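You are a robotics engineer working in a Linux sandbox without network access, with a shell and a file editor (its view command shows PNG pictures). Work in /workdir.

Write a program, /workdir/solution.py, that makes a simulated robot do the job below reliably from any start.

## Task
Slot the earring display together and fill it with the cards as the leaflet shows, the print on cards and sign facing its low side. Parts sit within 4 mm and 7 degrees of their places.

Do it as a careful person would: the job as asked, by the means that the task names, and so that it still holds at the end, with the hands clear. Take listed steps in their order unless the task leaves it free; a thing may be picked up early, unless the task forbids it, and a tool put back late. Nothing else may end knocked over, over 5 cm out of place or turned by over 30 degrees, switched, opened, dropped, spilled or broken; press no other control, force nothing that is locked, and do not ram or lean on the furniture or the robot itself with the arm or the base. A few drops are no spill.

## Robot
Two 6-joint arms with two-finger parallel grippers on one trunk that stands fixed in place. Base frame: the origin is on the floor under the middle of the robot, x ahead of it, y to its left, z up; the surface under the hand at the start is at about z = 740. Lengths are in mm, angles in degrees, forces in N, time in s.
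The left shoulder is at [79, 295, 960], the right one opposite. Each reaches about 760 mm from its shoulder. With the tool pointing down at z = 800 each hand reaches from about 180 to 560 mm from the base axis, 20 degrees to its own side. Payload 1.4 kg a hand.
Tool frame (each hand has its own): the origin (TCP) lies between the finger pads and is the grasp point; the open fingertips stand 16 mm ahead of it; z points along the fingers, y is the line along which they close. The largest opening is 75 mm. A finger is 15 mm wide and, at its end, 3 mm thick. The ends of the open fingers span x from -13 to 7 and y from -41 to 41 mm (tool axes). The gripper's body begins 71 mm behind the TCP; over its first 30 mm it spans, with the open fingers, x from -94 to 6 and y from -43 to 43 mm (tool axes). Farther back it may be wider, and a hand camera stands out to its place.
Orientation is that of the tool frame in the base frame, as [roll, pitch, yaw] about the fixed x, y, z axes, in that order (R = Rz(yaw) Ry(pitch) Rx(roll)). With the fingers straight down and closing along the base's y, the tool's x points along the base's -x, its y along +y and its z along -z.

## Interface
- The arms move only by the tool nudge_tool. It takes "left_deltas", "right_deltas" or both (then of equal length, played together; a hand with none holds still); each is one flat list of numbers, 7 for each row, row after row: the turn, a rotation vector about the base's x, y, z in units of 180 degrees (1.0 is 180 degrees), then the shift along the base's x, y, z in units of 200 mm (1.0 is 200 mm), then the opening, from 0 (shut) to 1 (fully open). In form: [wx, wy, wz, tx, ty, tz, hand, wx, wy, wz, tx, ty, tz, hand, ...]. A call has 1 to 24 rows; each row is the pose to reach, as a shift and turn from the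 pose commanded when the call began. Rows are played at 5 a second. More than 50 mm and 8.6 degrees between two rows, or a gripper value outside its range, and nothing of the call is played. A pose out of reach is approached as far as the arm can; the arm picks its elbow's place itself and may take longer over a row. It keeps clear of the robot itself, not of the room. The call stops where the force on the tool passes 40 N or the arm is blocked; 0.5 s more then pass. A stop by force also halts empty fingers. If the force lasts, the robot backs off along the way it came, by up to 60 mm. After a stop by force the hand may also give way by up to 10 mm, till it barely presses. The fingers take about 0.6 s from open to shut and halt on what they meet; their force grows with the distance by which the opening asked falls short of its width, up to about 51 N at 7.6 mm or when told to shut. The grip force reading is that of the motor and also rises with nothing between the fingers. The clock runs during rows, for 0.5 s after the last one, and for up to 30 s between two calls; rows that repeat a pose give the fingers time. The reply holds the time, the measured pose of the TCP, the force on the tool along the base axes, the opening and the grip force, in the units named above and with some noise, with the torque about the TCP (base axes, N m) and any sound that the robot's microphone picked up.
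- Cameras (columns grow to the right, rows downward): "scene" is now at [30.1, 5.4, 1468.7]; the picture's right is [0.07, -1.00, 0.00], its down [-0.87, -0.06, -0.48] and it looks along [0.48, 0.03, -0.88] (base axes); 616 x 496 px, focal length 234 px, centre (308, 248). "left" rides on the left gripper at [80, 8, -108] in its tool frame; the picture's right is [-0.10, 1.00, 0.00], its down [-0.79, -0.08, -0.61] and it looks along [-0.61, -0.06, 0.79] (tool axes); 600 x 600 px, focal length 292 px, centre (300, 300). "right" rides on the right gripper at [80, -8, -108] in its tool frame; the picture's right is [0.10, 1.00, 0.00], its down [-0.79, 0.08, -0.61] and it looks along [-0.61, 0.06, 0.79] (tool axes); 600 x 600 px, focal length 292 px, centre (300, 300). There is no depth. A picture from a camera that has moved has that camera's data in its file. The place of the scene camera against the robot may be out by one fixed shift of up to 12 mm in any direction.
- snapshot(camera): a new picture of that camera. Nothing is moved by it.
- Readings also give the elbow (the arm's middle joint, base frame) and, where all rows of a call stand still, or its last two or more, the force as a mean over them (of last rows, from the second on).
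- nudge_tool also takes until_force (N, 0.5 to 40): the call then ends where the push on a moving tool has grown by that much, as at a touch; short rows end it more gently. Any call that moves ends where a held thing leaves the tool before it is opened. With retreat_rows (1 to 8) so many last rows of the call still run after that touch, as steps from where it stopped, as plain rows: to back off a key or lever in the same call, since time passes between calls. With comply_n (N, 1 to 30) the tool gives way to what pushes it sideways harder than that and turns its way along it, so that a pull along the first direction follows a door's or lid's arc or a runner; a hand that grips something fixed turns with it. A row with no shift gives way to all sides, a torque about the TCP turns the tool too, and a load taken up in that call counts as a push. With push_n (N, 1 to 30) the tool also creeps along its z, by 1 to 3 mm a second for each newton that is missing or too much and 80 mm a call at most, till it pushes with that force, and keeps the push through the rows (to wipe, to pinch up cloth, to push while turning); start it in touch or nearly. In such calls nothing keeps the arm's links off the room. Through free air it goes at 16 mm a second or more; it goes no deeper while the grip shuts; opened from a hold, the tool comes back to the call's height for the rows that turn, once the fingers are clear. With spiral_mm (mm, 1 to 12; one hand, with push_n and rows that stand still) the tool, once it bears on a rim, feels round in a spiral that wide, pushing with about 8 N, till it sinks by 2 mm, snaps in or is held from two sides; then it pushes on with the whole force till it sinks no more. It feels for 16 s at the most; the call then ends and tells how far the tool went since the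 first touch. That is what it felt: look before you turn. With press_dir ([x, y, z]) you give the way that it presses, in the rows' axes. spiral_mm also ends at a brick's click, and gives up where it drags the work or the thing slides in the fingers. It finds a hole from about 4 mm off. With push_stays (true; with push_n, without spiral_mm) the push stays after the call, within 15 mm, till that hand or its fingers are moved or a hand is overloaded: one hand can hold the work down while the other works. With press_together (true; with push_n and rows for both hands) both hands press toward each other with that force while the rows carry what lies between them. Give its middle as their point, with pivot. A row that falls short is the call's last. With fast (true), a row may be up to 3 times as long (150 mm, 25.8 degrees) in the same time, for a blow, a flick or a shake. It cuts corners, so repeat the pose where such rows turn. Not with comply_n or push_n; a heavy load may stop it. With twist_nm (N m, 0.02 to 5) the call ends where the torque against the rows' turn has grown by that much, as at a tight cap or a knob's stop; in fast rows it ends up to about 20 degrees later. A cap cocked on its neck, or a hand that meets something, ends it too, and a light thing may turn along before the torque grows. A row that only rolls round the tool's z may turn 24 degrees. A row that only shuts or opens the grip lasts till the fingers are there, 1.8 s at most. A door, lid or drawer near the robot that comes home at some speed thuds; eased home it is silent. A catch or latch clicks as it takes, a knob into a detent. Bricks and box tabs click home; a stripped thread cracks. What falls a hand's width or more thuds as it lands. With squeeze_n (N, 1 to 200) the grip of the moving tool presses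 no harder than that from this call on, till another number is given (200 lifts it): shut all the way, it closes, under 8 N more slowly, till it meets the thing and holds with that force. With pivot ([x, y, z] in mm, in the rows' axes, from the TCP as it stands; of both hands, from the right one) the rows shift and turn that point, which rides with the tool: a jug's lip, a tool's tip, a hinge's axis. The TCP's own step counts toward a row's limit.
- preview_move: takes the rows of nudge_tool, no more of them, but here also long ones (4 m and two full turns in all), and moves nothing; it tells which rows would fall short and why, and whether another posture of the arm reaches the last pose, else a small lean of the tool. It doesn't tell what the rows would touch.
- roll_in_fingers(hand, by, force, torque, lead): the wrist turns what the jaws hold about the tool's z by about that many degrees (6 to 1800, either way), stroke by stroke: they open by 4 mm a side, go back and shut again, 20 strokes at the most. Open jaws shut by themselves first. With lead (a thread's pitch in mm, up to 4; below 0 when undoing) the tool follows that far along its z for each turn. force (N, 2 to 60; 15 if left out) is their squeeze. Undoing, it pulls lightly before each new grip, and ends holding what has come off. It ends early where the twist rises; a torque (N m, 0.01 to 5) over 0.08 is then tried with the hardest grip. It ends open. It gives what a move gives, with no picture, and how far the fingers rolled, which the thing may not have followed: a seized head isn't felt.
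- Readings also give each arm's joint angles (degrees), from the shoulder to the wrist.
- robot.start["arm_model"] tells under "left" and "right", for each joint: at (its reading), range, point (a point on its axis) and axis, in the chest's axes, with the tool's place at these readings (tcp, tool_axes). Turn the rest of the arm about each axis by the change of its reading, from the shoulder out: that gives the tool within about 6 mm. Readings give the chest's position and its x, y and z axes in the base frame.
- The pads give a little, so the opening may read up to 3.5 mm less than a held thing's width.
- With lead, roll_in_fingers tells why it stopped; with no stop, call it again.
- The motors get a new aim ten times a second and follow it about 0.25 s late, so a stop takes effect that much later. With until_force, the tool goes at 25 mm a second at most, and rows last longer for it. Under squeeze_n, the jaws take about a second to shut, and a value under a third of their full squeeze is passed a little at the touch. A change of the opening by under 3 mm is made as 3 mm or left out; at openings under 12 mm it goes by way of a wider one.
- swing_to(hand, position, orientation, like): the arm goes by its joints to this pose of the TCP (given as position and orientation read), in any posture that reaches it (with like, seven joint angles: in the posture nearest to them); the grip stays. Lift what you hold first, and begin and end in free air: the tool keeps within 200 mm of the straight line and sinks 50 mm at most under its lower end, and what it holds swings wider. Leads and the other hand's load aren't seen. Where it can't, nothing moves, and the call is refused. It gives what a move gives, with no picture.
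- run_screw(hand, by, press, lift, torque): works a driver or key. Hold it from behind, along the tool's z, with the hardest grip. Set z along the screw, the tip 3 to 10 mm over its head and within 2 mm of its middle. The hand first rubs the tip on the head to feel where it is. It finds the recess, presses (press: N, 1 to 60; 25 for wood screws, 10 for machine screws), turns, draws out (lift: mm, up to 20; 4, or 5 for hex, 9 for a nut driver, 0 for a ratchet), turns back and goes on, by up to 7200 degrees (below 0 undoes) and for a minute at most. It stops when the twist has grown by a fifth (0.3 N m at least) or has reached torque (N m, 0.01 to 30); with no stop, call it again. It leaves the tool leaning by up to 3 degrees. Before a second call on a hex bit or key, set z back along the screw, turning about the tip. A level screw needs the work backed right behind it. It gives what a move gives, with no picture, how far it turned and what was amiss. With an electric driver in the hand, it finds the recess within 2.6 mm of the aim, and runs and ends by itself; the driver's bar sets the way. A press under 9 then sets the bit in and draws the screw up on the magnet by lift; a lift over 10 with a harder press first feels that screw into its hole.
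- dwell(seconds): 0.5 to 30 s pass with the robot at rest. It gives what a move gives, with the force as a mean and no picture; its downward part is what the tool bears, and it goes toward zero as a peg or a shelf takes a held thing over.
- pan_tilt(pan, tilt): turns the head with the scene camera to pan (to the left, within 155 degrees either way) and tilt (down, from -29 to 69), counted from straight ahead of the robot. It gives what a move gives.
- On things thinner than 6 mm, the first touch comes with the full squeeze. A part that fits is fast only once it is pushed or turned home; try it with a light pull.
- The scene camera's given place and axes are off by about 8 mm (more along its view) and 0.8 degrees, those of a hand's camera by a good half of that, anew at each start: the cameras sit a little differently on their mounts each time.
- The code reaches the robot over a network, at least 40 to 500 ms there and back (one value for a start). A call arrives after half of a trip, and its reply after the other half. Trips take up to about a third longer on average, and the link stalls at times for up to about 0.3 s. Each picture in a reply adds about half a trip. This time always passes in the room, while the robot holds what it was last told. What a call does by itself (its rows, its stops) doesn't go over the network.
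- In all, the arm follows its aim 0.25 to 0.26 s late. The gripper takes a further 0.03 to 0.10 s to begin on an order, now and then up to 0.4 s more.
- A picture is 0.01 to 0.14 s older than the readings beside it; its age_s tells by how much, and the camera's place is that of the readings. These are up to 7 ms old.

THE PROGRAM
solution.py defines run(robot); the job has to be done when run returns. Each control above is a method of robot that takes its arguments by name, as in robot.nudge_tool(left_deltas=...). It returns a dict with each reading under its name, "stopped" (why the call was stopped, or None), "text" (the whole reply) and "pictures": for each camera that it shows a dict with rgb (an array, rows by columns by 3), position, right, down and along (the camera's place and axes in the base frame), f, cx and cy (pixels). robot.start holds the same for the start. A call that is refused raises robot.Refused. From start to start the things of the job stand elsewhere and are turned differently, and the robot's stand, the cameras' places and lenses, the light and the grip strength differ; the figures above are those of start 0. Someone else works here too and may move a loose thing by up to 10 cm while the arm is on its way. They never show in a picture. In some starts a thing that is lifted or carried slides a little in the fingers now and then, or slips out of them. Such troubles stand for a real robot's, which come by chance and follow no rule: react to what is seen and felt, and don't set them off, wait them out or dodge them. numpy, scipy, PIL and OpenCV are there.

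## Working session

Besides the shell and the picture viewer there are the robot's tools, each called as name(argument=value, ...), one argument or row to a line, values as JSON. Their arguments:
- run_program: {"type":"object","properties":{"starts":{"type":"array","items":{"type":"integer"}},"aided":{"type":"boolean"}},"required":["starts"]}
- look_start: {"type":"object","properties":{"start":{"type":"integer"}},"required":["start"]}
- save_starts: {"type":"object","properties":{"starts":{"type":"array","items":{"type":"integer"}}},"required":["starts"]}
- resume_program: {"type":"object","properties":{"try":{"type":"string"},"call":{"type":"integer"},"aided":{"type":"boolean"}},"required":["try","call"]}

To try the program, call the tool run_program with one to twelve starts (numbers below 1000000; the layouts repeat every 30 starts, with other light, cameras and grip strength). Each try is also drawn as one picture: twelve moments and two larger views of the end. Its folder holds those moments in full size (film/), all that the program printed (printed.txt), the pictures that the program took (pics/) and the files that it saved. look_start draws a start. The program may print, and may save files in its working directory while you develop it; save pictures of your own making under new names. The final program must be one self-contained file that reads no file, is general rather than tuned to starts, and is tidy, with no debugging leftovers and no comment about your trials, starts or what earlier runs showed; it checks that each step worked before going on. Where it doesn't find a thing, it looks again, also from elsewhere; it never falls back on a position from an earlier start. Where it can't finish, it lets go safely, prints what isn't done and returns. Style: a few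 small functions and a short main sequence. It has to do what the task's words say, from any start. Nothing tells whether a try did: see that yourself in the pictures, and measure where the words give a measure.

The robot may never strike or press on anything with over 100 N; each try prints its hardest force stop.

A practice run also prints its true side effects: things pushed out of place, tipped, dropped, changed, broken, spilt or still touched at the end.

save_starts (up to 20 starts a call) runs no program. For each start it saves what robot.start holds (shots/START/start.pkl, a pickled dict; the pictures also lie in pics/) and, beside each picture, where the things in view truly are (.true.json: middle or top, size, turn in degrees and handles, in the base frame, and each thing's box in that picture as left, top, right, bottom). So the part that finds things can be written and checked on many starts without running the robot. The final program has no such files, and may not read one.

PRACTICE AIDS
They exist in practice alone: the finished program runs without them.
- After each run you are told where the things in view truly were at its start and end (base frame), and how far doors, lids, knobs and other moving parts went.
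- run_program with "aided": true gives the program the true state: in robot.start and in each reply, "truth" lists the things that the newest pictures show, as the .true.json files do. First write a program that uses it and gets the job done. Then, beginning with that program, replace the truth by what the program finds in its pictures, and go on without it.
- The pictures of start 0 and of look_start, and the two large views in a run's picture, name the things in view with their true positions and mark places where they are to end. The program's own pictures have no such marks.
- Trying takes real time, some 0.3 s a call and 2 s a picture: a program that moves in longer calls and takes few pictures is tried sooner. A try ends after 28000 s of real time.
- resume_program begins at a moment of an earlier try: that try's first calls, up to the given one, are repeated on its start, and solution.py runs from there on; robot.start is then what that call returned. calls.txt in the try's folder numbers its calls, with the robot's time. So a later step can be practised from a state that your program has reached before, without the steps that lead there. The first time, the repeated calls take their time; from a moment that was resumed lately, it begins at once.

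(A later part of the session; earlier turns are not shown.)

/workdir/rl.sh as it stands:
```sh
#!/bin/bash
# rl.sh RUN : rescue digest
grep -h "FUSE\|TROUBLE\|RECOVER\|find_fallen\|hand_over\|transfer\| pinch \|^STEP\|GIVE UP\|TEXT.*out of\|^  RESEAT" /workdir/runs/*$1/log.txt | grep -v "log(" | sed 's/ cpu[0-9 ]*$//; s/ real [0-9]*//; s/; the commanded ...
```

```bash
cd /workdir && cat src/p7_handling.py
```

```text
# ---------------------------------------------------------------- taking and setting in parts

def grips(spots, tilts, frames=(np.eye(4),)):
    """Tool poses on a board's faces, tilted in its plane, each with how unhandy it is."""
    return [(cost + abs(tilt) / 20 + abs(frame[2, 1]) * 5, frame @ pose(x, 0, z, rz=flip) @ pose(ry=180 - tilt * np.cos(flip * RAD)))
            for frame in frames for x, z, cost in spots for tilt in tilts for flip in (0, 180)]


# how a part is held: the grips; the fingers' gap, open and shut; their force; how far they bear down on what it lies on
Handle = namedtuple("Handle", "grips opening width force sink", defaults=(200, 0))
HANDLES = {
    SIDE: Handle(grips([(22, 88, 0), (25, 95, 0.5), (15, 82, 0.5), (32, 86, 0.5)], (25, 32, 39, 46, 53))
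                 + grips([(62, 168, 9), (-8, 58, 9), (-52, 31, 9)], (0, -20, 20, -40, 40)), 20, 6),
    RAIL: Handle(grips([(x, z, abs(x) / 25 + z - 20) for x in (0, -30, 30, -60, 60) for z in (20, 23)],
                       (0, -15, 15, -28, 28, -40, 40))
                 + grips([(x, 13, 7 + abs(x) / 25) for x in (0, -50, 50)], (0, -25, 25),
                         [pose(z=7.5 + abs(lean) / 6, rx=lean) for lean in (-27, -20, -12, 12, 20, 27)]), 32, 18),
    CARD: Handle(grips([(0, 59, 0)], (0, -10, 10, -20, 20, -30, 30, -38, 38)), 16, 1.5),
    SIGN: Handle(grips([(x, 42, abs(x) / 25) for x in (0, -25, 25, -50, 50)], (0, -12, 12, -24, 24, -36, 36, -48, 48)), 16, 3),
    BASE: Handle(grips([(x, 29, abs(x) / 40) for x in (0, -40, 40)], (0, -20, 20, -35, 35),
                       [pose(112, rz=90), pose(-112, rz=-90)]), 22, 12.5)}
Plan = namedtuple("Plan", "arm grip cost spare goal merit", defaults=(None, 0))
# how a part goes in: how deep, with what force; and along and across its slot, the play and the height of the rim
Joint = namedtuple("Joint", "depth force play rims")
JOINTS = {SIDE: Joint(14.5, 11, (0.9, 0.8), (14.5, 14.5)), RAIL: Joint(10.5, 7, (1.5, 0.8), (4, 7)),
          CARD: Joint(10, 5, (0.9, 0.9), (10, 10)), SIGN: Joint(14, 5, (12, 0.8), (14, 14))}
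# where to try a part next that has not gone in, along and across its slot
NUDGES = [(0, 0), (0, 0), (0, 0.8), (0, -0.8), (1.0, 0), (-1.0, 0)]
DOWN = np.array([0, 0, -1.0])


class Seat:
    """Where a part of some shape belongs: on one thing or across two."""

    def __init__(self, shape, bearers, place):
        self.shape, self.bearers, self.place, self.mends = shape, bearers, place, 0
        self.depth, self.force, self.play, self.rims = map(np.array, JOINTS[shape])
        self.parent = bearers[0] if len(bearers) == 1 else bearers[0].parent
        self.anchors = list({self.parent.bearer, *bearers})
        self.span = min(shape.size[0] / 2, 100)

    @property
    def pose(self):
        if len(self.bearers) == 1:
            return self.parent.pose @ self.place
        a, b = ((side.pose @ self.place)[:3, 3] for side in self.bearers)
        along = unit(b - a)
        across = unit(np.cross(self.parent.pose[:3, 2], along))
        middle = (a + b) / 2
        if self.shape is SIGN:
            middle = middle - along * moved(inv(self.parent.pose), middle)[0] / 2
        return np.r_[np.c_[along, across, np.cross(along, across), middle], [(0, 0, 0, 1)]]

    def goals(self):
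        return [self.pose @ pose(rz=turn) for turn in ((0, 180) if self.shape is RAIL else (0,))]

    def offset(self, part):
        return unpose(inv(self.pose) @ part.pose)

    def ends(self, part):
        """The two ends of a part's foot, and how far each is off its place, in the seat's axes."""
        feet = np.array([(-self.span, 0, 0), (self.span, 0, 0)])
        ends, places = moved(part.pose, feet), moved(self.pose, feet)
        if self.shape is RAIL:
            places = np.array([(side.pose @ self.place)[:3, 3] for side in self.bearers])
        return ends, (ends - places) @ self.pose[:3, :3]

    def height(self, part):
        """How far the higher end of a part is from being home."""
        return self.ends(part)[1][:, 2].max()

    def entered(self, part):
        """Is a part in its slot, if perhaps not quite home?"""
        return abs(self.height(part)) < (4.4 if self.shape in (RAIL, SIGN) else 2.2) and abs(self.offset(part)[1]) < 4

    def holds(self, part):
        """Does a part sit right? An end that pressing does not keep down may stand a little higher."""
        high = min(2.2 + 0.7 * self.mends, 4.4)
        return abs(self.height(part)) < high and (abs(self.offset(part)) < (2.8, 2.5, 2.8, 6, 3, 3)).all()

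    def easing(self, part, play, force):
        """Light pushes that slide the ends of a part off the rims that they are caught on; none if they are not."""
        ends, offs = self.ends(part)
        caught = (offs[:, 2:] > self.rims - 2) & (abs(offs[:, :2]) > play * self.play)
        if not caught.any():
            return []
        worst = np.argmax(abs(offs[:, 0]) * caught[:, 0])
        shares = caught / np.maximum(caught.sum(0), 1)
        shares[:, 0] = caught[:, 0] & (np.arange(2) == worst)
        sideways = -force * (np.sign(offs[:, :2]) * shares) @ self.pose[:3, :2].T
        return [(ends[caught.any(1)].mean(0), 2.5 * DOWN), *zip(ends, sideways)]


def reach(arm, tool):
    """How many degrees the joints have to spare at a tool pose and a little over it."""
    spare = arm.leeway(arm.joints(tool))
    return spare if spare < 0 else min(spare, arm.leeway(arm.joints(raised(tool, 28))), 12)


def settled(grip):
    """A grip once it has shut: leaning fingers roll a part square to themselves."""
    face = grip[abs(grip[:3, 1]).argmax(), :3]
    axis = np.array([face[2], 0, -face[0]]) * np.sign(face[1])
    return grip @ pose(0, 0, 13.5, *unit(axis) * np.arcsin(norm(axis)) / RAD) @ pose(z=-13.5)


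def aimed(plan, goal):
    """A plan carried on to a goal; a stretched arm is not steady there."""
    tool = goal @ settled(plan.grip)
    spare = min(plan.spare, reach(plan.arm, tool))
    if spare < 0.5:
        return plan._replace(merit=-99)
    return plan._replace(goal=goal, merit=spare / 2 - plan.cost - max(66 - plan.arm.joints(tool)[2], 0) / 8)


class Handling(Survey):
    """Takes parts from where they are to their seats."""

    def __init__(self, robot):
        super().__init__(robot)
        for part in [self.base, self.sign] + self.sides + self.rails + self.cards:
            part.handle = HANDLES[part.shape]
        self.misses = []

    def stance(self, part):
        """The pose by which a part is taken; one that stands in its place rights itself in the fingers."""
        return part.pose if part.parent is self.floor else level(part.pose)

    def takings(self, part, shift=np.eye(4)):
        """The arms and grips that reach a part, or would after a shift; those that have just missed count as unhandy."""
        if part.parent in self.arms:
            return [Plan(part.parent, inv(part.seat), 0, 12)]
        plans = [Plan(arm, grip, cost + 3 * sum(grip is miss for _, miss in self.misses), reach(arm, shift @ self.stance(part) @ grip))
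                 for arm in self.arms if not arm.held for cost, grip in part.handle.grips]
        return [plan for plan in plans if plan.spare > 0.5]

    def bare_way(self, arm, part, place, tool):
        """The way of the open hand from a part at a place out to free air, and the room on it."""
        solids = moved(place, part.shape.solids) if part is not self.base else NOTHING
        clear = self.clearance(arm, [part], solids, alone=True)
        return self.way_out(arm, clear, tool, jaws(part.handle.opening))

    def laden_way(self, arm, part, place, tool):
        """The way of the hand with a part from over a place out to free air, and the room on it."""
        hand = np.concatenate([jaws(part.handle.width), moved(inv(tool) @ place, part.shape.solids)])
        return self.way_out(arm, self.clearance(arm, [part], alone=True), tool, hand, 20)

    def plan(self, part, goals, near=None, takings=None):
        """The best way of holding a part on its way to one of these poses, or where it is near a point; or None."""
        here, best = self.stance(part), None
        options = [aimed(plan, goal) for plan in takings or self.takings(part) for goal in goals]
        if near is not None:
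            options = [plan._replace(merit=plan.merit - norm((here @ plan.grip)[:2, 3] - near[:2]) / 8) for plan in options]
        for plan in sorted((plan for plan in options if plan.merit > -99), key=lambda plan: -plan.merit):
            room, need = 8, max(best.merit - plan.merit, 0) if best else 0
            for way in (self.bare_way, self.laden_way)[:1 if near is not None else 2]:
                for place, grip in ((plan.goal, settled(plan.grip)), (here, plan.grip))[:1 if part.parent in self.arms else 2]:
                    if room > need:
                        room = min(room, way(plan.arm, part, place, place @ grip)[1])
            if room > need:
                best = plan._replace(merit=plan.merit + room)
        return best

    def merit(self, part, seat):
        plan = self.plan(part, seat.goals())
        return plan.merit if plan else -99

    def withdraw(self, arm, part):
        """Open the fingers and take them away from a part."""
        arm.grip(part.handle.opening)
        way = self.bare_way(arm, part, part.pose, arm.pose)[0]
        arm.follow(way[1:] if way else [arm.joints(raised(arm.pose, height)) for height in (10, 25, 40)], pace=16)
        arm.claim = NOTHING

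    def pinch(self, arm, part, place, grip, over):
        """From a shift over a part's place, put the fingers round it and shut them; False if it is not between them."""
        handle, goal = part.handle, raised(place, -part.handle.sink) @ grip
        arm.hover(pose(*over) @ place, grip, (1.5, 1.0, 2.5, 1, 1, 1), up=over)
        arm.pull(goal)
        if (arm.pose - place @ grip)[:3, 3] @ unit(over) > (0 if handle.sink else 1.5):
            arm.pull(goal)
        off = unpose(inv(arm.pose) @ part.pose @ grip) * (1, 0, 1, 0, 1, 0)
        try:
            arm.grip(0, handle.force)
        except Stopped:  # the other hand may lose the part to this one
            arm.grip(0, handle.force)
        self.touch(part.bearer, 4)
        if not max(handle.width - 2.5, SHUT) < arm.opening < handle.width + 1.5:
            return False
        part.put(arm, pose(*off) @ inv(settled(grip)), (1.3 + 8 * abs(grip[2, 1])) * PINCHED)
        arm.held, arm.empty, self.misses = part, max(handle.width - 4, SHUT), []
        return True

    def close_on(self, part, plan):
        """Go to a part and take hold of it; False if it is not there."""
        arm, grip, bearer = plan.arm, plan.grip, part.bearer
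        self.misses.append((part.handle, grip))
        way = self.bare_way(arm, part, self.stance(part), self.stance(part) @ grip)[0]
        if way is None:
            return False
        arm.grip(part.handle.opening)
        self.travel(arm, way[-1], way)
        if not self.confirm(arm, bearer):
            return False
        way = self.bare_way(arm, part, self.stance(part), self.stance(part) @ grip)[0] or way
        if len(way) > 4:
            arm.follow(way[:2:-1], pace=16)
            if not self.confirm(arm, bearer):
                return False
        place = pose(*0.6 * ((part.pose - self.stance(part)) @ grip)[:3, 3]) @ self.stance(part)
        if not self.pinch(arm, part, place, grip, (arm.tool(way[2]) - arm.tool(way[0]))[:3, 3]):
            self.withdraw(arm, part)
        return arm.held is part

    def lift(self, arm, part):
        rise = [arm.joints(raised(arm.pose, height)) for height in (4, 10)]
        arm.follow(rise + (self.laden_way(arm, part, part.pose, arm.pose)[0] or []), pace=12)

    def take(self, part, goals):
        """Lift a part so that it can go to one of these poses; gives the arm and that pose."""
        for _ in range(4):
            plan = self.plan(part, goals())
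            if plan is None:
                raise Trouble(f"the {part.name} is out of reach")
            arm = plan.arm
            if not arm.held and self.close_on(part, plan):
                self.seats.pop(part, None)
                self.lift(arm, part)
            if arm.held:
                return arm, plan.goal
        raise Trouble(f"the {part.name} could not be taken")

    def carry(self, arm, part, goal):
        """Bring a held part to the free air by a pose; gives the way on from there."""
        tool = goal @ inv(part.seat)
        way = self.laden_way(arm, part, goal, tool)[0] or [arm.joints(raised(tool, rise)) for rise in (20, 26)]
        if arm.leeway(way[1]) < -2:
            raise Trouble(f"the place of the {part.name} is out of reach")
        self.travel(arm, way[-1], way)
        arm.claim = arm.body(way[0], arm.hand)
        part.doubt(3 * PINCHED)
        return way[:0:-1]

    def release(self, arm, part, parent):
        arm.relax()
        if parent is self.table:
            part.put(parent, self.lying(part.pose), ROUGH)
        else:
            part.put(parent, inv(parent.pose) @ part.pose, 1.5 * SLOTTED[part.shape])
        arm.held = None
        self.withdraw(arm, part)

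    def inspect(self, arm, part):
        """See from both hands how a part stands on the display or to it; False if either is not made out."""
        self.touch(self.base, 0.7)
        part.doubt(self.slack(part))
        found = [self.look(view) for view in [self.view(eye) for eye in (self.other(arm), arm)]]
        return all(max(shares[thing] or 0 for shares in found) > 0.33 for thing in (part, self.base))

    def behold(self, arm, part, seat, elsewhere=False):
        """Bring the other hand to where it sees a part at its seat, and inspect it."""
        eye = self.other(arm)
        for attempt in range(4):
            self.watch(eye, part, seat.anchors, elsewhere or attempt > 0)
            if self.inspect(arm, part):
                return
            part.doubt(5 * self.slack(part))
            before = self.base.pose
            if self.locate(self.view(eye), self.base) and norm((self.base.pose - before)[:3, 3]) > 10:
                raise Trouble("the display has been moved")
        if part.shape in (CARD, SIGN) and part is not arm.held:
            self.drop(part)
        raise Trouble(f"the {part.name} cannot be made out")

    def bear(self, arm, part, pushes, sink=0.0):
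        """Push on a part, ease off, and see what came of it."""
        with contextlib.suppress(Stopped):
            arm.press(*pushes, sink=sink)
        arm.press((arm.pose[:3, 3], DOWN))
        self.inspect(arm, part)

    def press_home(self, arm, part, seat, point):
        """Ease a part into its slot and press on a point of it, ever harder, until it is seen to be home."""
        eases, presses, play = [1.5, 2.7, 3.9, 3.9], [1, 1.7, 2.3, 2.3], 1
        while presses and abs(seat.ends(part)[1][:, 1]).max() < 6 and abs(seat.offset(part)[0]) < 6:
            if eases and seat.easing(part, play, 0):
                self.bear(arm, part, seat.easing(part, play, eases.pop(0)))
            elif seat.easing(part, 1.3, 0) or (play < 1 and seat.offset(part)[2] > seat.depth - 2):
                break
            else:
                pushes = self.steadying(part, seat) + [(point, seat.force * presses.pop(0) * DOWN)]
                self.bear(arm, part, pushes, sink=max(seat.offset(part)[2], 0))
                play = 0.5
                if seat.height(part) < 1.6:
                    break

    def lean(self):
        """How far the two sides lean along the base, on average."""
        return np.mean([(inv(self.base.pose) @ side.pose)[0, 2] for side in self.sides]) / RAD

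    def steadying(self, part, seat):
        """The push along a rail that keeps the sides from leaning towards its high end as that is pressed down."""
        heights = seat.ends(part)[1][:, 2]
        if part.shape is not RAIL or np.ptp(heights) < 1.5 or heights.min() > 1.5:
            return []
        high = np.sign(heights[1] - heights[0])
        force = min(250 / (part.pose - self.base.pose)[2, 3], 6.5) * np.clip(1 + high * self.lean() / 0.8, 0, 1.3)
        return [(part.pose[:3, 3], 2 * DOWN - high * force * self.base.pose[:3, 0])]

    def square(self, arm, rail):
        """Push the sides upright by the held top rail, keeping it down meanwhile."""
        for attempt in range(5):
            lean, point = self.lean(), rail.pose[:3, 3]
            if abs(lean) < 0.5:
                return
            for side in self.sides:
                side.doubt((0, 0, 0, 1, 0, 0))
            force = min(3 + 2 * abs(lean) + 1.3 * attempt, 10)
            self.bear(arm, rail, [(point, 14 * DOWN), (point, -np.sign(lean) * force * self.base.pose[:3, 0])])

    def centre(self, arm, seat):
        """Slide the held sign along its notches to the middle."""
        for _ in range(6):
            off = seat.offset(self.sign)[0]
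            if abs(off) < 1.2:
                return
            arm.pull(pose(*-off * seat.pose[:3, 0]) @ raised(arm.pose, -0.5), pace=3)
            self.inspect(arm, self.sign)

    def lift_out(self, arm, part, seat):
        arm.relax()
        arm.follow([arm.joints(raised(arm.pose, rise)) for rise in np.linspace(2, seat.depth + 14 - seat.offset(part)[2], 5)], pace=10)
        part.doubt(3 * PINCHED)

    def insert(self, arm, part, seat):
        """Lower a held part at its seat until it goes in, and press it home."""
        for attempt, nudge in enumerate(NUDGES):
            self.behold(arm, part, seat, elsewhere=attempt > 0)
            arm.hover(raised(seat.pose, seat.depth + 6), inv(part.seat), 3)
            self.inspect(arm, part)
            aim = seat.pose @ pose(*nudge)
            arm.hover(raised(aim, seat.depth + 4.5), inv(part.seat), (0.7, 0.6, 3, 1.0, 0.6, 1.5), seat.span)
            arm.pull(raised(aim, seat.depth - 8) @ inv(part.seat), pace=3)
            self.inspect(arm, part)
            self.press_home(arm, part, seat, part.pose[:3, 3])
            if seat.entered(part):
                return
            self.lift_out(arm, part, seat)
        raise Trouble(f"the {part.name} does not go in")

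    def fit_in(self, part, seat):
        """Take a part to its seat, anew if it has slid in the fingers on the way, and set it in."""
        for _ in range(3):
            arm, goal = self.take(part, seat.goals)
            if goal[:3, 0] @ seat.pose[:3, 0] < 0:
                part.turn(pose(rz=180))
            way, grip = self.carry(arm, part, seat.pose), part.seat
            if not self.inspect(arm, part):
                self.behold(arm, part, seat)
            if (abs(unpose(inv(part.seat) @ grip)) < 5).all():
                break
        arm.follow(way, pace=16)
        self.insert(arm, part, seat)
        self.seats[part] = seat
        self.leave(arm, part)
        self.mend()

    def leave(self, arm, part):
        """Let go of a part that has been set in."""
        if part is self.rails[0]:
            self.square(arm, part)
        if part is self.sign:
            self.centre(arm, self.seats[part])
        self.release(arm, part, self.seats[part].parent)
        self.inspect(arm, part)

    def reseat(self, part):
        """Press a part home again, by itself or by what stands on it; or else take it out and set it in anew."""
        seat, load = self.seats[part], [other for other in self.seats if part in self.seats[other].bearers]
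        high = moved(part.pose, np.clip(-100 * seat.offset(part)[4], -seat.span, seat.span) * np.eye(3)[0])
        plans = [(plan.merit + other.shape.size[1] ** 0.5, other, plan)
                 for other in [part] + load if (plan := self.plan(other, [level(other.pose)], high))]
        if not plans:
            raise Trouble(f"the {part.name} does not sit right and is out of reach")
        _, handle, plan = max(plans, key=lambda p: p[0])
        if self.close_on(handle, plan):
            arm = plan.arm
            self.behold(arm, part, seat)
            if seat.height(part) > 1.6:
                self.press_home(arm, part, seat, arm.pose[:3, 3])
            seat.mends += 1
            if not (load or seat.holds(part) or part.shape in (RAIL, SIGN) and seat.entered(part)):
                del self.seats[part]
                self.lift_out(arm, part, seat)
                self.insert(arm, part, seat)
                self.seats[part] = seat
            self.leave(arm, handle)

    def mend(self):
        """See to it that all parts that have been set in sit right."""
        for _ in range(6):
            faulty = [part for part, seat in self.seats.items() if not seat.holds(part)]
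            if not faulty:
                return
            self.behold(self.right, faulty[0], self.seats[faulty[0]], elsewhere=True)
            if not self.seats[faulty[0]].holds(faulty[0]):
                self.reseat(faulty[0])
        raise Trouble(f"the {faulty[0].name} does not sit right")
```

```bash
cd /workdir && cat src/p9_job.py; cat dev.py
```

```text
# ---------------------------------------------------------------- the display

SIDE_Z = 7.5
NOTCHES = ((36, 85), (-8, 55), (-52, 25))
CARD_Z = 8.0
POST_NOTCH = (62, 162)
HARD = 4.0
# on the base: the two sides, the sign, and the cards in the corners
PLACES = ([pose(x, 0, SIDE_Z, rz=90) for x in (-100, 100)] + [pose(0, POST_NOTCH[0], SIDE_Z + POST_NOTCH[1])]
          + [pose(x, y, SIDE_Z + z + CARD_Z) for x in (-62, 62) for y, z in NOTCHES[::2]])
# shut fingers laid over the far top edge of a rail, leaning along its y, the way that they draw it
HOOKS = grips([(x, 16 - over, abs(x) / 15 + 12 / over) for x in (0, -25, 25) for over in (14, 9, 4)], (0, -20, 20),
              [pose(0, -9, 18, rx=-lean) @ pose(y=-4) for lean in (20, 33, 46, 55)])


def footprint(place, shape, border):
    """Points all over the ground that a thing covers, with a border."""
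    x, y = shape.size[:2] / 2 + border
    return moved(place, np.mgrid[-x:x:21j, -y:y:9j, :1].reshape(3, -1).T)


def slide(stops):
    """Close poses on the table through these poses."""
    path = []
    for a, b in zip(stops, stops[1:]):
        shift, turn = (b - a)[:3, 3], heading(inv(a) @ b)
        count = int((norm(shift) + 2 * abs(turn)) / 12) + 1
        path += [pose(*shift * k / count) @ a @ pose(rz=turn * k / count) for k in range(1, count + 1)]
    return path


class Display(Rescue):
    """The steps of the leaflet."""

    def __init__(self, robot):
        super().__init__(robot)
        self.drawn, self.site = np.zeros(2), None

    def holder_shift(self, site, obstacles):
        """The shift of the card holder, if any, after which all cards are easy to bring to a site."""
        def worst(shift):
            return min(max((reach(arm, shift @ level(card.pose) @ grip) - 3 * cost for arm, cost, grip in holds), default=0) for card in cards)
        cards = [card for card in self.cards if card.parent is self.holder]
        holds = [(arm, cost, grip) for arm in self.arms for cost, grip in HANDLES[CARD].grips
                 if min(max(reach(arm, site @ place @ grip) for place in row) for row in (PLACES[3::2], PLACES[4::2])) > 3]
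        shifts = [pose(far * np.cos(turn * RAD), far * np.sin(turn * RAD)) for far in (22, 33, 55, 75) for turn in range(90, 241, 15)]
        shifts = [shift for shift in shifts if gap(moved(shift, self.holder.solids), obstacles) > 8
                  and self.free[cell_of(footprint(shift @ self.holder.pose, CARD_HOLDER, 15))].all()]
        return max([np.eye(4)] + shifts, key=lambda s: min(worst(s), 7) - np.sqrt(norm(s[:3, 3])) / 2 + s[1, 3] / 50)

    def sites(self):
        """Places for the base on the free table, each with how well the hardest part can be set in there."""
        shift = self.holder_shift(pose(350, -20, TABLE_Z, rz=-90), self.stand.solids)
        holders = np.concatenate([self.stand.solids, self.holder.solids, moved(shift, self.holder.solids)])
        frame, hand = np.concatenate([moved(place, SIDE.solids) for place in PLACES[:2]]), np.concatenate([jaws(14), PALM])
        takings = [self.takings(part) for part in self.sides + [self.sign]]
        arm = min(self.arms, key=lambda a: norm((a.shoulder - self.holder.pose)[:2, 3]))
        plans = [plan for plan in self.takings(self.cards[4], shift) if plan.arm is arm]
        takings += [[plan for plan in plans if gap(moved(place @ plan.grip, hand), frame) > 5] for place in PLACES[3:]]

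        def handiness(site):
            merits = []
            for place, plans in zip(PLACES, takings):
                merits.append(-99)
                for plan in plans:
                    if plan.spare / 2 - plan.cost > merits[-1]:
                        merits[-1] = max(merits[-1], aimed(plan, site @ place).merit)
            post = min(norm(moved(site, np.array([-100, 62, 0])) - (shift @ card.pose)[:3, 3]) for card in self.cards)
            return 1.2 * min(merits[:5] + [(post - 85) / 8]) + np.clip(min(merits[5:]), 0, 3)
        sites, tried = [], self.random.uniform((260, -170, -120), (460, 90, -60), (4000, 3))
        for count in (200, 320):
            for x, y, yaw in tried:
                site = pose(x, y, self.table.pose[2, 3], rz=yaw)
                if len(sites) < count and self.free[cell_of(footprint(site, BASE, 2))].all():
                    room = gap(moved(site, BASE.solids), holders)
                    if room > 10:
                        sites.append((handiness(site) + room / 30, site))
            sites.sort(key=lambda s: -s[0])
            tried = [unpose(site)[[0, 1, 5]] + self.random.normal(0, (8, 8, 3)) for _, site in sites[:10] * 40]
        return sites

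    def path_to(self, site):
        """A way for the base to slide to a site past the holders, or None."""
        here, holders = level(self.base.pose), np.concatenate([self.stand.solids, self.holder.solids])
        need = min(13, gap(self.base.solids, holders), gap(moved(site, BASE.solids), holders)) - 1
        for size in np.linspace(0, 1, 60):
            end = site if abs(heading(inv(here) @ site)) < 90 + 20 * size * self.random.normal() else site @ pose(rz=180)
            direct = slide([here, end])
            middle = pose(*self.random.normal(0, 70 * size, 2)) @ direct[len(direct) // 2] @ pose(rz=self.random.normal(0, 40 * size))
            path = slide([here, middle, end])
            if all(gap(moved(place, BASE.solids), holders) > need and self.free[cell_of(footprint(place, BASE, -5))].all() for place in path):
                return path
        return None

    def in_the_way(self, path):
        swept = np.concatenate([moved(place, BASE.solids) for place in path])
        near = [rail for rail in self.rails if gap(rail.solids, swept) < min(18, gap(rail.solids, self.base.solids) - 1)]
        return [rail for rail in self.rails if rail.parent in self.arms] or near, swept

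    def choose_path(self):
        """The way of the base to a site where the hands reach all seats."""
        best = -50, None
        for merit, site in self.sites()[::3]:
            for part, place in zip(self.sides + [self.sign], PLACES):
                plan = self.plan(part, [site @ place]) if merit > best[0] else None
                merit = min(merit, plan.merit - 6) if plan else -99
            path = self.path_to(site) if merit > best[0] else None
            if path:
                best = max(best, (merit - len(path) / 30 - 0.2 * len(self.in_the_way(path)[0]), path), key=lambda b: b[0])
        if best[1] is None:
            raise Trouble("there is no place within reach to build the display")
        return best[1]

    def ease(self, rail, place):
        """How easy a rail would be to take from a place."""
        best = -9
        for plan in sorted(self.takings(rail, place @ inv(level(rail.pose))), key=lambda plan: plan.cost - plan.spare / 2):
            merit = plan.spare / 2 - plan.cost
            if merit + 8 > best and (room := self.bare_way(plan.arm, rail, place, place @ plan.grip)[1]) > 0:
                best = max(best, merit + min(room, 8))
        return best

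    def raking(self, rail):
        """The best way of drawing a rail over the table to where it is easier to take, or None."""
        others, now, options = self.solids(rail), self.ease(rail, level(rail.pose)), []
        for here in (level(rail.pose), level(rail.pose) @ pose(rz=180)) if now < 7 else ():
            path = list(itertools.takewhile(lambda place: gap(moved(place @ pose(y=12), RAIL.solids), others) > 6, slide([here, here @ pose(y=100)])))
            gains = [self.ease(rail, place) - now - k / 4 for k, place in enumerate(path)]
            for arm in (arm for arm in self.arms if not arm.held and max(gains, default=0) > 3):
                clear = self.clearance(arm, [rail], alone=True)
                for cost, hook in HOOKS:
                    spare = reach(arm, here @ hook)
                    steps = list(itertools.takewhile(lambda place: min(spare, reach(arm, place @ hook)) > 1
                                                     and clear(arm.joints(place @ hook), jaws(0)) > 2, path))
                    if max(gains[:len(steps)], default=0) > 3:
                        last = np.argmax(gains[:len(steps)])
                        options.append(Plan(arm, hook, cost, spare, [here] + path[:last + 1], gains[last] + spare / 4 - cost))
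        for plan in sorted(options, key=lambda plan: -plan.merit):
            if all(self.hook_way(plan.arm, rail, place @ plan.grip)[1] > 2 for place in (plan.goal[0], plan.goal[-1])):
                return plan
        return None

    def hook_way(self, arm, rail, tool):
        return self.way_out(arm, self.clearance(arm, [rail], alone=True), tool, jaws(0), 6)

    def rake(self, rail, plan):
        arm, before = plan.arm, level(rail.pose)
        way = self.hook_way(arm, rail, plan.goal[0] @ plan.grip)[0]
        arm.grip(0)
        self.travel(arm, way[-1], way)
        if self.confirm(arm, rail):
            path = [level(rail.pose) @ inv(before) @ place for place in plan.goal]
            way = self.hook_way(arm, rail, path[0] @ plan.grip)[0] or way
            arm.follow(way[::-1], pace=12)
            arm.follow([arm.joints(raised(place, -2) @ plan.grip) for place in path], pace=7)
            rail.put(self.table, self.lying(path[-1]), ROUGH)
            arm.follow(self.hook_way(arm, rail, path[-1] @ plan.grip)[0] or [arm.joints(raised(arm.pose, 30))], pace=16)
            self.confirm(arm, rail)

    def bring_near(self, rail):
        """Rake a rail nearer to the hands if it is awkward to take where it lies."""
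        for _ in range(3):
            if rail.parent is not self.table or not (plan := self.raking(rail)):
                return
            self.rake(rail, plan)

    def put_aside(self, rail, swept):
        """Lay a rail where it is easy to take and out of the way of the base."""
        self.bring_near(rail)
        others, places = np.concatenate([self.solids(rail), swept]), []
        for x, y, yaw in self.random.uniform((230, -560, -180), (600, 560, 180), (8000, 3)):
            place = pose(x, y, self.table.pose[2, 3], rz=yaw - 10 * np.sin(4 * yaw * RAD))
            room = gap(moved(place, RAIL.solids), others, 45) if self.free[cell_of(footprint(place, RAIL, 14))].all() else 0
            if room > 26:
                spare = max(reach(arm, place @ grip) for arm in self.arms for _, grip in HANDLES[RAIL].grips[:2])
                places.append((room / 10 + spare - norm((place - rail.pose)[:3, 3]) / 150, place))
        places = [place for _, place in sorted(places, key=lambda p: -p[0])]
        for first in range(0, len(places), 4):
            if self.plan(rail, places[first:first + 4]):
                arm, goal = self.take(rail, lambda: places[first:first + 4])
                way = self.carry(arm, rail, goal)
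                self.look(self.view(arm))
                arm.follow(way, pace=16)
                arm.hover(raised(goal, 5), inv(rail.seat), (4, 4, 2.5, 1.5, 0.8, 3))
                arm.pull(raised(arm.pose, goal[2, 3] - rail.pose[2, 3] - 2))
                self.release(arm, rail, self.table)
                return self.confirm(arm, rail)
        raise Trouble("there is no room to put a rail aside")

    def hauling(self, path):
        """The hold on an end wall of the base that takes it farthest along a path."""
        best = -99, None
        for plan in self.takings(self.base):
            arm, clear, steps = plan.arm, self.clearance(plan.arm, [self.base], alone=True), 0
            for place in path:
                q = arm.joints(place @ plan.grip)
                if arm.leeway(q) < 4 or clear(q, jaws(22)) < 7:
                    break
                steps += 1
            merit = steps + plan.spare / 4 - plan.cost
            if steps and merit > best[0] and self.bare_way(arm, self.base, None, self.base.pose @ plan.grip)[1] > 2:
                best = merit, plan._replace(goal=path[:steps])
        if best[1] is None:
            raise Trouble("the base is out of reach")
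        return best[1]

    def haul(self, plan):
        """Slide the base by an end wall."""
        base, arm = self.base, plan.arm
        self.travel(arm, arm.true_q, [arm.joints(place @ plan.grip) for place in plan.goal])
        if not self.close_on(base, plan):
            return False
        for place in plan.goal + plan.goal[-1:] * 4:
            if place is not plan.goal[-1] or norm(unpose(inv(place) @ base.pose)[[0, 1, 5]]) > 3:
                arm.pull(place @ inv(base.seat))
        self.release(arm, base, self.table)
        return self.confirm(arm, base)

    def set_base(self):
        """Slide the base to where both hands can work on it, its front towards the robot."""
        for rail in self.rails:
            self.bring_near(rail)
        path = self.site is not None and self.path_to(self.site) or self.choose_path()
        for _ in range(10):
            self.site = path[-1]
            off = unpose(inv(path[-1]) @ self.base.pose)
            if norm(off[:2]) < 10 and abs(off[5]) < 3:
                if self.base.pose[0, 1] < 0:
                    self.base.turn(pose(rz=180))
                return
            rails, swept = self.in_the_way(path)
            if rails:
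                self.put_aside(rails[0], swept)
            else:
                self.haul(self.hauling(path))
                path = self.path_to(path[-1]) or self.choose_path()
        raise Trouble("the base does not slide to its place")

    def set_sides(self):
        self.mend()
        for side, place in zip(self.sides, PLACES):
            if side not in self.seats:
                self.fit_in(side, Seat(SIDE, [self.base], place))

    def set_rails(self):
        """The top rail comes first, as it holds the sides at the right distance for the others."""
        self.mend()
        for number, (y, z) in enumerate(NOTCHES):
            if self.rails[number] not in self.seats:
                seat = Seat(RAIL, self.sides, pose(y, 0, z))
                self.rails[number:] = sorted(self.rails[number:], key=lambda rail: (rail.parent not in self.arms, -self.merit(rail, seat)))
                rail = self.rails[number]
                self.bring_near(rail)
                if rail.parent is self.table and self.merit(rail, seat) == -99:
                    self.put_aside(rail, NOTHING)
                self.fit_in(rail, seat)
        for _ in range(3):
            if abs(self.lean()) > 0.9 and len(self.group(self.holder)) > len(self.cards):
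                self.reseat(self.rails[0])
                self.mend()

    def waiting(self, colour):
        """The cards of a colour that are still to be set in."""
        return [card for card in self.cards if card.colour == colour and card not in self.seats and card not in self.lost]

    def slots(self, colour):
        """The free seats for cards of a colour."""
        seats = [Seat(CARD, [self.rails[CARD_COLOURS.index(colour)]], pose(x, 0, CARD_Z)) for x in (-62, 0, 62)]
        return [seat for seat in seats if all(norm(seat.offset(part)[:3]) > 15 for part in self.seats if part.shape is CARD)]
< truncated lines 272-295 >
...m for it.
        """
        seats = self.slots(colour)
        cards = [card for card in self.waiting(colour) if card.parent in self.arms] or self.waiting(colour)
        merits = np.array([[self.merit(card, seat) for seat in seats] for card in cards])
        pairs = sorted(zip(*linear_sum_assignment(np.exp(-merits / 4))), key=lambda pair: merits[pair])
        card, seat, worst = cards[pairs[0][0]], seats[pairs[0][1]], merits[pairs[0]]
        for other in self.seats:
            if (worst < HARD and other.colour == colour and card.parent not in self.arms and self.merit(other, seat) > HARD
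                    and any(aimed(plan, other.pose).merit + 5 > max(worst, 0) for plan in self.takings(card))):
                return other, seat
        k, j = max(np.argwhere(merits > HARD) if worst < HARD < merits.max() else pairs,
                   key=lambda pair: cards[pair[0]].local[1, 3] + merits[tuple(pair)] / 10)
        return cards[k], seats[j]

    def set_cards(self, colour):
        """Draw the holder near if need be, and slide it back before its last card is taken."""
        self.mend()
        while self.waiting(colour):
            left = len(self.group(self.holder)) - 1
            if left > 1 and not any(arm.held for arm in self.arms):
                shift = self.holder_shift(self.base.pose, self.solids(*self.group(self.holder)))
                if shift[:2, 3].any():
                    self.draw_holder(shift)
            elif left == 1 and norm(self.drawn) > 38 and not any(arm.held for arm in self.arms):
                self.draw_holder(pose(*unit(self.drawn) * 22 - self.drawn))
            self.fit_in(*self.next_card(colour))

    def set_sign(self):
        self.mend()
        if self.sign not in self.seats:
            self.fit_in(self.sign, Seat(SIGN, self.sides, pose(POST_NOTCH[0], 0, POST_NOTCH[1])))

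    def check(self):
        """Look the whole display over from both hands, and take them away."""
        for arm in self.arms:
            for rail in self.rails[::2]:
                self.behold(arm, rail, self.seats[rail], elsewhere=True)
            self.mend()
            self.park()

    def build(self):
        """The steps after the base, in their order; each does what is left of it."""
        self.set_sides()
        self.set_rails()
        for colour in CARD_COLOURS:
            self.set_cards(colour)
        if self.lost:
            self.lost = []
            raise Trouble("a card is missing")
        self.set_sign()
        self.check()

    def persist(self, step):
        """Do a step; after a mishap, put things in order and go on with it.

        A fallen card that cannot be got at is left till the holder is empty, when there is more room.
        """
        mishaps, progress = 0, len(self.seats)
        while True:
            try:
                if mishaps:
                    self.recover()
                return step()
            except Trouble:
                mishaps, progress = 1 if len(self.seats) > progress else mishaps + 1, max(progress, len(self.seats))
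                cards = [part for part in self.astray() if part.shape is CARD and part.parent is self.floor]
                if mishaps > 5 and cards and len(self.group(self.holder)) > 1:
                    self.lost, mishaps = self.lost + cards, 1
                if mishaps > 8:
                    raise

    def give_up(self):
        """Lay down what the hands hold, and take them away."""
        for arm in self.arms:
            with contextlib.suppress(Trouble, self.robot.Refused):
                self.get_clear(arm)
                if arm.held:
                    self.lay_down(arm)
            with contextlib.suppress(Trouble, self.robot.Refused):
                self.travel(arm, arm.rest)

    def undone(self):
        parts = self.sides + self.rails + self.cards + [self.sign]
        return [part.name for part in parts if part not in self.seats or not self.seats[part].holds(part)]


def run(robot):
    display = Display(robot)
    try:
        for step in (display.survey, display.set_base, display.build):
            display.persist(step)
    except (Trouble, robot.Refused) as trouble:
        print(f"Stopped, as {trouble}.")
        display.give_up()
    if display.undone():
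        print("Not in place:", ", ".join(display.undone()))


# ================= DEV ONLY
import pickle, zlib, io, time, traceback, os, sys
np.set_printoptions(precision=2, suppress=True, linewidth=200)
SH = dict(BASE=BASE, SIDE=SIDE, RAIL=RAIL, CARD=CARD, SIGN=SIGN, CARD_HOLDER=CARD_HOLDER, SIDE_HOLDER=SIDE_HOLDER)
LOGF = None; FUSE = []; SLIP = {}; RS = np.random.default_rng()
ALLH = list(HANDLES.values()) + sum(HOLDS.values(), [])
def log(*a):
    global LOGF
    if LOGF is None: LOGF = open('log.txt', 'w')
    print(*a, file=LOGF, flush=True)
class Rob:
    def __init__(s, r): s.r = r; s.start = r.start; s.Refused = r.Refused; s.n = 0; s.t = 0; s.last = None; s.pic = None
    def slip(s, kw):
        arm, far = FUSE; key = arm.name + '_deltas'
        if not arm.held: FUSE.clear()
        if key not in kw or not FUSE: return s.r.nudge_tool(**kw)
        R = np.reshape(kw[key], (-1, 7)); c = np.cumsum(norm(np.diff(np.r_[[np.zeros(3)], R[:, 3:6]], axis=0), axis=1)) * 200
        if c[-1] < far or len(R) < 3: FUSE[1] -= c[-1]; return s.r.nudge_tool(**kw)
        k = min(int(np.argmax(c >= far)), 20); R = R[np.minimum(np.r_[:k + 2, k + 1], len(R) - 1)]; R[k:, 6] = max(arm.opening + 5, 12) / 75; FUSE.clear()
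        s.r.nudge_tool(**{key: R.ravel().tolist()}); r = dict(s.r.nudge_tool(**{key: [0.] * 21})); s.n += 1
        r['stopped'] = 'INJECTED slip'; r['text'] = fmt(r[arm.name + '_position']); return r
    def __getattr__(s, k):
        def f(**kw):
            r = s.slip(kw) if k == 'nudge_tool' and FUSE else getattr(s.r, k)(**kw); s.n += 1; s.t = r.get('t', s.t); s.last = r
            if k == 'snapshot': s.pic = r['pictures'][kw['camera']]
            if r.get('stopped'): log('   STOPPED', s.n, r['stopped'], r['text'][:300])
            elif k == 'nudge_tool':
                odd = [l for l in r['text'].split('\n') if l.strip() and not l.startswith(('left_', 'right_', 't:', 'chest', 'head pan', 'left joints', 'right joints'))]
                key = ''.join(c for c in str(odd) if not c.isdigit())
                if key != getattr(Rob, 'key', '[]'): log('   TEXT', s.n, odd)
                Rob.key = key
            return r
        return f
def dumps(o):
    b = io.BytesIO(); p = pickle.Pickler(b)
    def pid(x):
        if isinstance(x, Rob) or type(x).__name__ == 'Fake': return 'robot'
        if isinstance(x, type) and x.__name__ in globals() and x is globals()[x.__name__] and x.__module__ == Bench.__module__: return 'G' + x.__name__
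        if isinstance(x, Handle): return next((f'H{k}' for k, v in enumerate(ALLH) if v is x), None)
        if isinstance(x, Shape): return next((k for k, v in SH.items() if v is x), None)
    p.persistent_id = pid; p.dump(o); return zlib.compress(b.getvalue(), 1)
def loads(b, robot=None):
    u = pickle.Unpickler(io.BytesIO(zlib.decompress(b)))
    u.persistent_load = lambda k: robot if k == 'robot' else SH[k] if k in SH else ALLH[int(k[1:])] if k[0] == 'H' else globals()[k[1:]]
    return u.load()
Arm.force = property(lambda s: np.array((getattr(s.robot, 'last', None) or {}).get(s.name + '_force', [0, 0, 0])))
def fmt(v): return '[' + ' '.join(f'{x:.1f}' for x in v) + ']'
def trace(cls, name, say):
    f = getattr(cls, name)
    def g(s, *a, **k):
        t0 = time.process_time(); r = f(s, *a, **k)
        m = say(s, r, *a, **k)
        if m: log(f' {s.robot.n} t{s.robot.t:.0f} {name} {m}' + (f' cpu{time.process_time()-t0:.0f}' if time.process_time() - t0 > 3 else ''))
        return r
    setattr(cls, name, g)
_view = Bench.view
def view(s, arm=None):
    v = _view(s, arm); v.n, v.pic = s.robot.n, s.robot.pic; return v
Bench.view = view
_look = Bench.look
SAVE = True
def look(s, view):
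    if SAVE:
        fr, h = s.free, s.heights; s.free = s.heights = None
        who = next((a.name for a in s.arms if a.camera is view.camera), 'scene')
        open(f'look{view.n:04d}.z', 'wb').write(dumps((s, who, {k: (cv2.imencode('.jpg', v, [1, 97])[1] if k == 'rgb' else v) for k, v in view.pic.items()})))
        s.free, s.heights = fr, h
    return _look(s, view)
Bench.look = look
def short(t): return {'holder of the sides': 'stand', 'card holder': 'holder'}.get(t.name, t.name.split()[0][:4]) + ('*' if isinstance(t.parent, Arm) else '')
trace(Bench, 'look', lambda s, r, v: next((a.name for a in s.arms if a.camera is v.camera), 'scene') + ' ' + ' '.join(f'{short(t)}{q*100:.0f}' for t, q in r.items() if q is not None and (t.shape is not CARD or t.parent is not s.holder)))
trace(Survey, 'locate', lambda s, r, v, t: f'{t.name} {r} {fmt(unpose(t.pose)[[0,1,5]])}')
def tilt(g): return f'{fmt(g[:3,3])} tilt{np.degrees(np.arctan2(g[0,2],-g[2,2])):.0f} flip{int(g[1,1]<0)}'
trace(Handling, 'plan', lambda s, r, p, *g, **k: sys._getframe(2).f_code.co_name in ('take', 'reseat', 'draw_holder', 'take_up') and f'{p.name} ' + (f'{r.arm.name} {tilt(r.grip)} lean{np.degrees(np.arcsin(r.grip[2,1])):.0f}' if r else 'None'))
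trace(Handling, 'close_on', lambda s, r, p, pl: f'{p.name} {r} w{pl.arm.opening:.1f}' + (f' off{fmt(unpose(pl.grip@p.seat))}' if r else ''))
_off = Seat.offset
def soff(s, part):
    r = _off(s, part); a = part.parent; who = sys._getframe(1).f_code.co_name
    if who == 'never': log(f'   {who} {part.name} off{fmt(r)}' + (f' F{fmt(a.force)}' if isinstance(a, Arm) else ''))
    return r
Seat.offset = soff
def endstr(seat, part): o = seat.ends(part)[1]; return f'{fmt(o[0])} {fmt(o[1])} r{_off(seat, part)[3]:.1f}'
_ph = Handling.press_home
def ph(s, arm, part, seat, point):
    s.curseat = seat; log('   DOWN', part.name, endstr(seat, part)); _ph(s, arm, part, seat, point); s.curseat = None
Handling.press_home = ph
_bear = Handling.bear
def bear(s, arm, part, pushes, **k):
    who = sys._getframe(1).f_code.co_name; _bear(s, arm, part, pushes, **k); seat = s.seats[part] if who == 'square' else s.curseat
    R = seat.pose[:3, :3]
    log('  ', 'squared' if who == 'square' else 'pressed' if k else 'eased', ' '.join(fmt(f @ R) for p, f in pushes), '->', endstr(seat, part), f'lean{s.lean():.1f}' if part.shape is RAIL else '')
Handling.bear = bear
trace(Display, 'raking', lambda s, r, rail: f'ease{s.ease(rail, level(rail.pose)):.1f} ' + f'{fmt(unpose(rail.pose)[[0,1,5]])} ' + (f'{r.arm.name} {tilt(r.grip)} lean{np.degrees(np.arcsin(r.grip[2,1])):.0f} n{len(r.goal)} merit{r.merit:.1f} cost{r.cost:.1f}' if r else 'None'))
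trace(Handling, 'centre', lambda s, r, arm, seat: endstr(seat, s.sign))
trace(Display, 'rake', lambda s, r, rail, p: f'-> {fmt(unpose(rail.pose)[[0,1,5]])} wanted {fmt(unpose(p.goal[-1])[[0,1,5]])}')
_al = Arm.alight
def al(s, tool, up):
    _al(s, tool, up)
    s.errs = getattr(s, 'errs', 0) + 1
Arm.alight = al
def hov(s, r, goal, grip, *tol, **k):
    n, s.errs = s.errs, 0
    return f'{s.name} n{n} {fmt(unpose(inv(goal)@s.pose@inv(grip)))}'
trace(Arm, 'hover', hov)
trace(Arm, 'pull', lambda s, r, tool, **k: sys._getframe(2).f_code.co_name in ('haul', 'draw_holder') and f'{s.name} {fmt(unpose(inv(tool)@s.pose))} F{fmt(s.force)}')
trace(Bench, 'go', lambda s, r, arm, way: way and f'{arm.name} n{len(way)} q{way[-1].round().astype(int).tolist()}' + (f' err{fmt(arm.true_q-way[-1])} bias{fmt(arm.bias)}' if abs(arm.true_q-way[-1]).max() > 1.2 or abs(arm.bias).max() > 1 else ''))
trace(Display, 'choose_path', lambda s, r: f'{fmt(unpose(r[-1])[[0,1,5]])} n{len(r)} rails{len(s.in_the_way(r)[0])}')
trace(Display, 'hauling', lambda s, r, p: f'{r.arm.name} {fmt(r.grip[:3,3])} {len(r.goal)}/{len(p)}')
def state(d): return (f'LEAN{d.lean():.1f} ' if len(d.seats) > 1 else '') + ' '.join(f'{short(p)} h{s.height(p):.1f} x{s.offset(p)[0]:.1f} r{s.offset(p)[3]:.1f};' for p, s in d.seats.items() if p.shape is not CARD or p is list(d.seats)[-1] or not s.holds(p))
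_mend = Handling.mend
def mend(s):
    if sys._getframe(1).f_code.co_name in ('fit_in', 'check'): log('  STATE', state(s))
    _mend(s)
Handling.mend = mend
_rs = Handling.reseat
def reseat(s, p):
    log('  RESEAT', p.name, fmt(s.seats[p].offset(p))); _rs(s, p); log('  STATE', state(s))
Handling.reseat = reseat
_rec = Rescue.recover
def recover(s):
    log('  RECOVER', s.robot.n, getattr(s, 'why', None)); open(f'ckr{s.robot.n}.z', 'wb').write(dumps((s, 0, s.robot.n))); _rec(s)
Rescue.recover = recover
def lie(p): return f'mid{fmt(middle(p))} x{fmt(p.pose[:3,0]*10)} y{fmt(p.pose[:3,1]*10)} z{fmt(p.pose[:3,2]*10)}'
trace(Rescue, 'find_fallen', lambda s, r, p: f'{p.name} {lie(p)} oriented{s.oriented}')
trace(Rescue, 'orient', lambda s, r, v, p: f'{lie(p)} oriented{s.oriented}')
trace(Rescue, 'transfer', lambda s, r, g, p: f'{g.name} good{r[0] is HANDLES[p.shape]} {tilt(r[1])} q{r[2].round().tolist()}')
trace(Rescue, 'hand_over', lambda s, r, p: f'{p.name} now {p.parent.name}')
trace(Handling, 'pinch', lambda s, r, arm, p, *a: (p.handle is not HANDLES[p.shape] or not r or all(a.held for a in s.arms)) and f'{p.name} {arm.name} {r} w{arm.opening:.1f}/{p.handle.width} F{fmt(arm.force)}')

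_ti = Trouble.__init__
def ti(s, m): _ti(s, m); log('  TROUBLE', m[:150])
Trouble.__init__ = ti
_lift = Handling.lift
def lift(s, arm, part):
    if sys._getframe(1).f_code.co_name == 'take' and RS.random() < SLIP.get(part.shape, 0): FUSE[:] = arm, RS.uniform(15, 80) if RS.random() < .35 else RS.uniform(80, 380); log('  FUSE', part.name, int(FUSE[1]))
    _lift(s, arm, part)
Handling.lift = lift
_ins = Handling.insert
def ins(s, *a): FUSE.clear(); _ins(s, *a)
Handling.insert = ins
RESUME = None; STOP = 99; EXTRA = None
T0 = time.time(); DONE = [0]
class Halt(Exception): pass
def stepper(name, number):
    f = getattr(Display, name)
    def g(s, *a):
        k = number + (CARD_COLOURS.index(a[0]) if a else 0)
        if k >= STOP: raise Halt
        if k >= DONE[0]: log('STEP', k, name, 'call', s.robot.n, 't', s.robot.t, 'real', int(time.time() - T0), 'cpu', int(time.process_time()))
        f(s, *a)
        if k >= DONE[0]: DONE[0] = k + 1; open(f'ck{k + 1:02d}.z', 'wb').write(dumps((s, k + 1, s.robot.n)))
    setattr(Display, name, g)
for _k, _n in ((0, 'survey'), (1, 'set_base'), (2, 'set_sides'), (3, 'set_rails'), (4, 'set_cards'), (8, 'set_sign'), (9, 'check')): stepper(_n, _k)
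def run(robot):
    rob = Rob(robot); d = Display(rob)
    try:
        for step in (d.survey, d.set_base, d.build): d.persist(step)
        print('done t', int(rob.t), 'real', int(time.time() - T0), d.undone())
    except Halt:
        if EXTRA: EXTRA(d)
    except Exception as e:
        log(traceback.format_exc()); print('FAILED in', DONE[0], repr(e)[:200])
        open('ckfail.z', 'wb').write(dumps((d, DONE[0], rob.n)))
        if isinstance(e, (Trouble, robot.Refused)): log('GIVE UP'); d.give_up()
```

```bash
cd /workdir && grep -n "MARKS\|^Mark\|def contrast\|^def \|^class " src/p1*.py src/p2*.py src/p3*.py | head -90; sed -n '/^Mark\|^def contrast/,/^$/p' src/p*.py | head -60; ./rl.sh 037_start21 150 | head -70
```

```text
src/p1_geometry.py:21:class Trouble(Exception):
src/p1_geometry.py:27:def pose(x=0.0, y=0.0, z=0.0, rx=0.0, ry=0.0, rz=0.0):
src/p1_geometry.py:35:def unpose(M):
src/p1_geometry.py:39:def heading(M):
src/p1_geometry.py:43:def raised(M, height):
src/p1_geometry.py:47:def level(M):
src/p1_geometry.py:52:def moved(M, points):
src/p1_geometry.py:56:def unit(v):
src/p1_geometry.py:60:def adjoint(M):
src/p1_geometry.py:72:def block(xs, ys, zs):
src/p1_geometry.py:77:def taper(low, high):
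src/p1_geometry.py:82:def planes(solids):
src/p1_geometry.py:90:def gap(these, those, enough=40.0):
src/p1_geometry.py:102:def distance(these, those):
src/p1_geometry.py:112:def depths(eye, points, solids):
src/p1_geometry.py:122:def hidden(eye, points, solids):
src/p1_geometry.py:126:def skin(solids):
src/p1_geometry.py:142:class Shape:
src/p1_geometry.py:158:def board(xs, tops, thickness, bottom=0.0):
src/p1_geometry.py:176:def slab(length, thickness, height, bottom=0.0):
src/p1_geometry.py:180:def jaws(opening):
src/p1_geometry.py:187:def fingers(opening):
src/p1_geometry.py:209:Mark = namedtuple("Mark", "lines normal least turns")
src/p1_geometry.py:212:def mark(shape, xs, lines, normal, least, turns):
src/p1_geometry.py:219:MARKS = {CARD: mark(CARD, np.linspace(-15, 15, 61), [(-0.75, z) for z in (49.5, 43.5, 55)], (0, -1, 0), 0.18, FLIPS),
src/p2_belief.py:5:class Belief:
src/p2_belief.py:45:class Frame:
src/p2_belief.py:81:class Thing(Frame):
src/p2_belief.py:109:def chain(shoulder, q):
src/p2_belief.py:117:def angles(shoulder, tool):
src/p2_belief.py:132:def weight_torques(poses):
src/p2_belief.py:141:def pose_read(reply, name):
src/p2_belief.py:146:def camera_read(picture):
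src/p2_belief.py:152:class Linkage:
src/p3_vision.py:12:def likeness(rgb, colour):
src/p3_vision.py:24:class Lens:
src/p3_vision.py:32:class View(Lens):
src/p3_vision.py:44:class Outline:
src/p3_vision.py:93:def align(outline, offsets, merits, root, prior, reach):
src/p3_vision.py:123:def match(view, thing, solids, loose=0.0):
src/p3_vision.py:141:def fit(view, thing, solids, least=0.3, loose=None):
src/p3_vision.py:161:def contrast(view, lines, solids):
src/p3_vision.py:181:def cell_of(points):
src/p3_vision.py:186:def grown(mask, size):
src/p3_vision.py:192:def uncovered(view, solids):
src/p3_vision.py:201:def from_above(view, height, solids):
src/p3_vision.py:209:def bare(rgb, sight):
src/p3_vision.py:218:def candidates(view, thing, solids, count=5):
src/p3_vision.py:243:def lay_of_land(view, known):
src/p3_vision.py:266:class Clue:
src/p3_vision.py:307:def likeliest(clues, shape, guesses, allowed, random):
Mark = namedtuple("Mark", "lines normal least turns")

def contrast(view, lines, solids):
    """How plainly the first of three lines differs from the other two; None if they are out of sight."""
    pixels = view.project(moved(inv(view.camera.pose), lines))
    covered = hidden(view.camera.pose[:3, 3], lines.reshape(-1, 3), solids).reshape(3, -1)
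    along, across = unit(pixels[0, -1] - pixels[0, 0]), pixels[1] - pixels[2]
    seen = ((abs(pixels - view.centre) < view.centre).all(2) & ~covered).all(0) & (abs(across @ (along[1], -along[0])) > 6)
    if seen.mean() < 0.25:
        return None
    logs = np.log(view.at(pixels)[:, seen].mean(1) + 6)
    return norm(logs[1:] - logs[0], axis=1).min()

[0] [1] [2] [3] rs rs rs rs rs rs rs rs [4] rs [5]   FUSE yellow card 375
  TROUBLE the left : INJECTED slip
R955  970 t1760 find_fallen yellow card mid[434.2 26.3 745.4] x[-10.0 0.7 -0.0] y[-0.0 0.0 10.0] z[0.7 10.0 -0.0] orientedFalse
 984 t1803 pinch yellow card right True w41.7/42 F[-1.7 -2.3 0.9]
 992 t1825 transfer right goodTrue [0.0 0.0 59.0] tilt30 flip0 q[32.0, 38.0, 92.0, 62.0, 56.0, 63.0]
 1012 t1864 pinch yellow card left True w0.7/1.5 F[-0.3 0.1 1.2]
 1016 t1879 hand_over yellow card now left
[5] [6]   FUSE green card 31
  TROUBLE the left : INJECTED slip
R1179  1196 t2199 find_fallen green card mid[457.4 117.4 782.9] x[0.2 10.0 -0.0] y[-10.0 0.2 -0.6] z[-0.6 0.0 10.0] orientedTrue
 1215 t2240 transfer left goodFalse [-23.0 0.0 9.0] tilt90 flip1 q[-51.0, 1.0, 117.0, 7.0, 10.0, 43.0]
 1237 t2289 pinch green card right True w0.7/1.5 F[-0.9 -0.3 0.9]
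 1241 t2304 hand_over green card now right
 1248 t2323 transfer right goodTrue [0.0 0.0 59.0] tilt20 flip0 q[49.0, 7.0, 145.0, -54.0, -28.0, 103.0]
 1270 t2371 pinch green card left True w0.8/1.5 F[-0.9 1.8 0.4]
 1275 t2392 hand_over green card now left
[6] rs [8] [9] 
```

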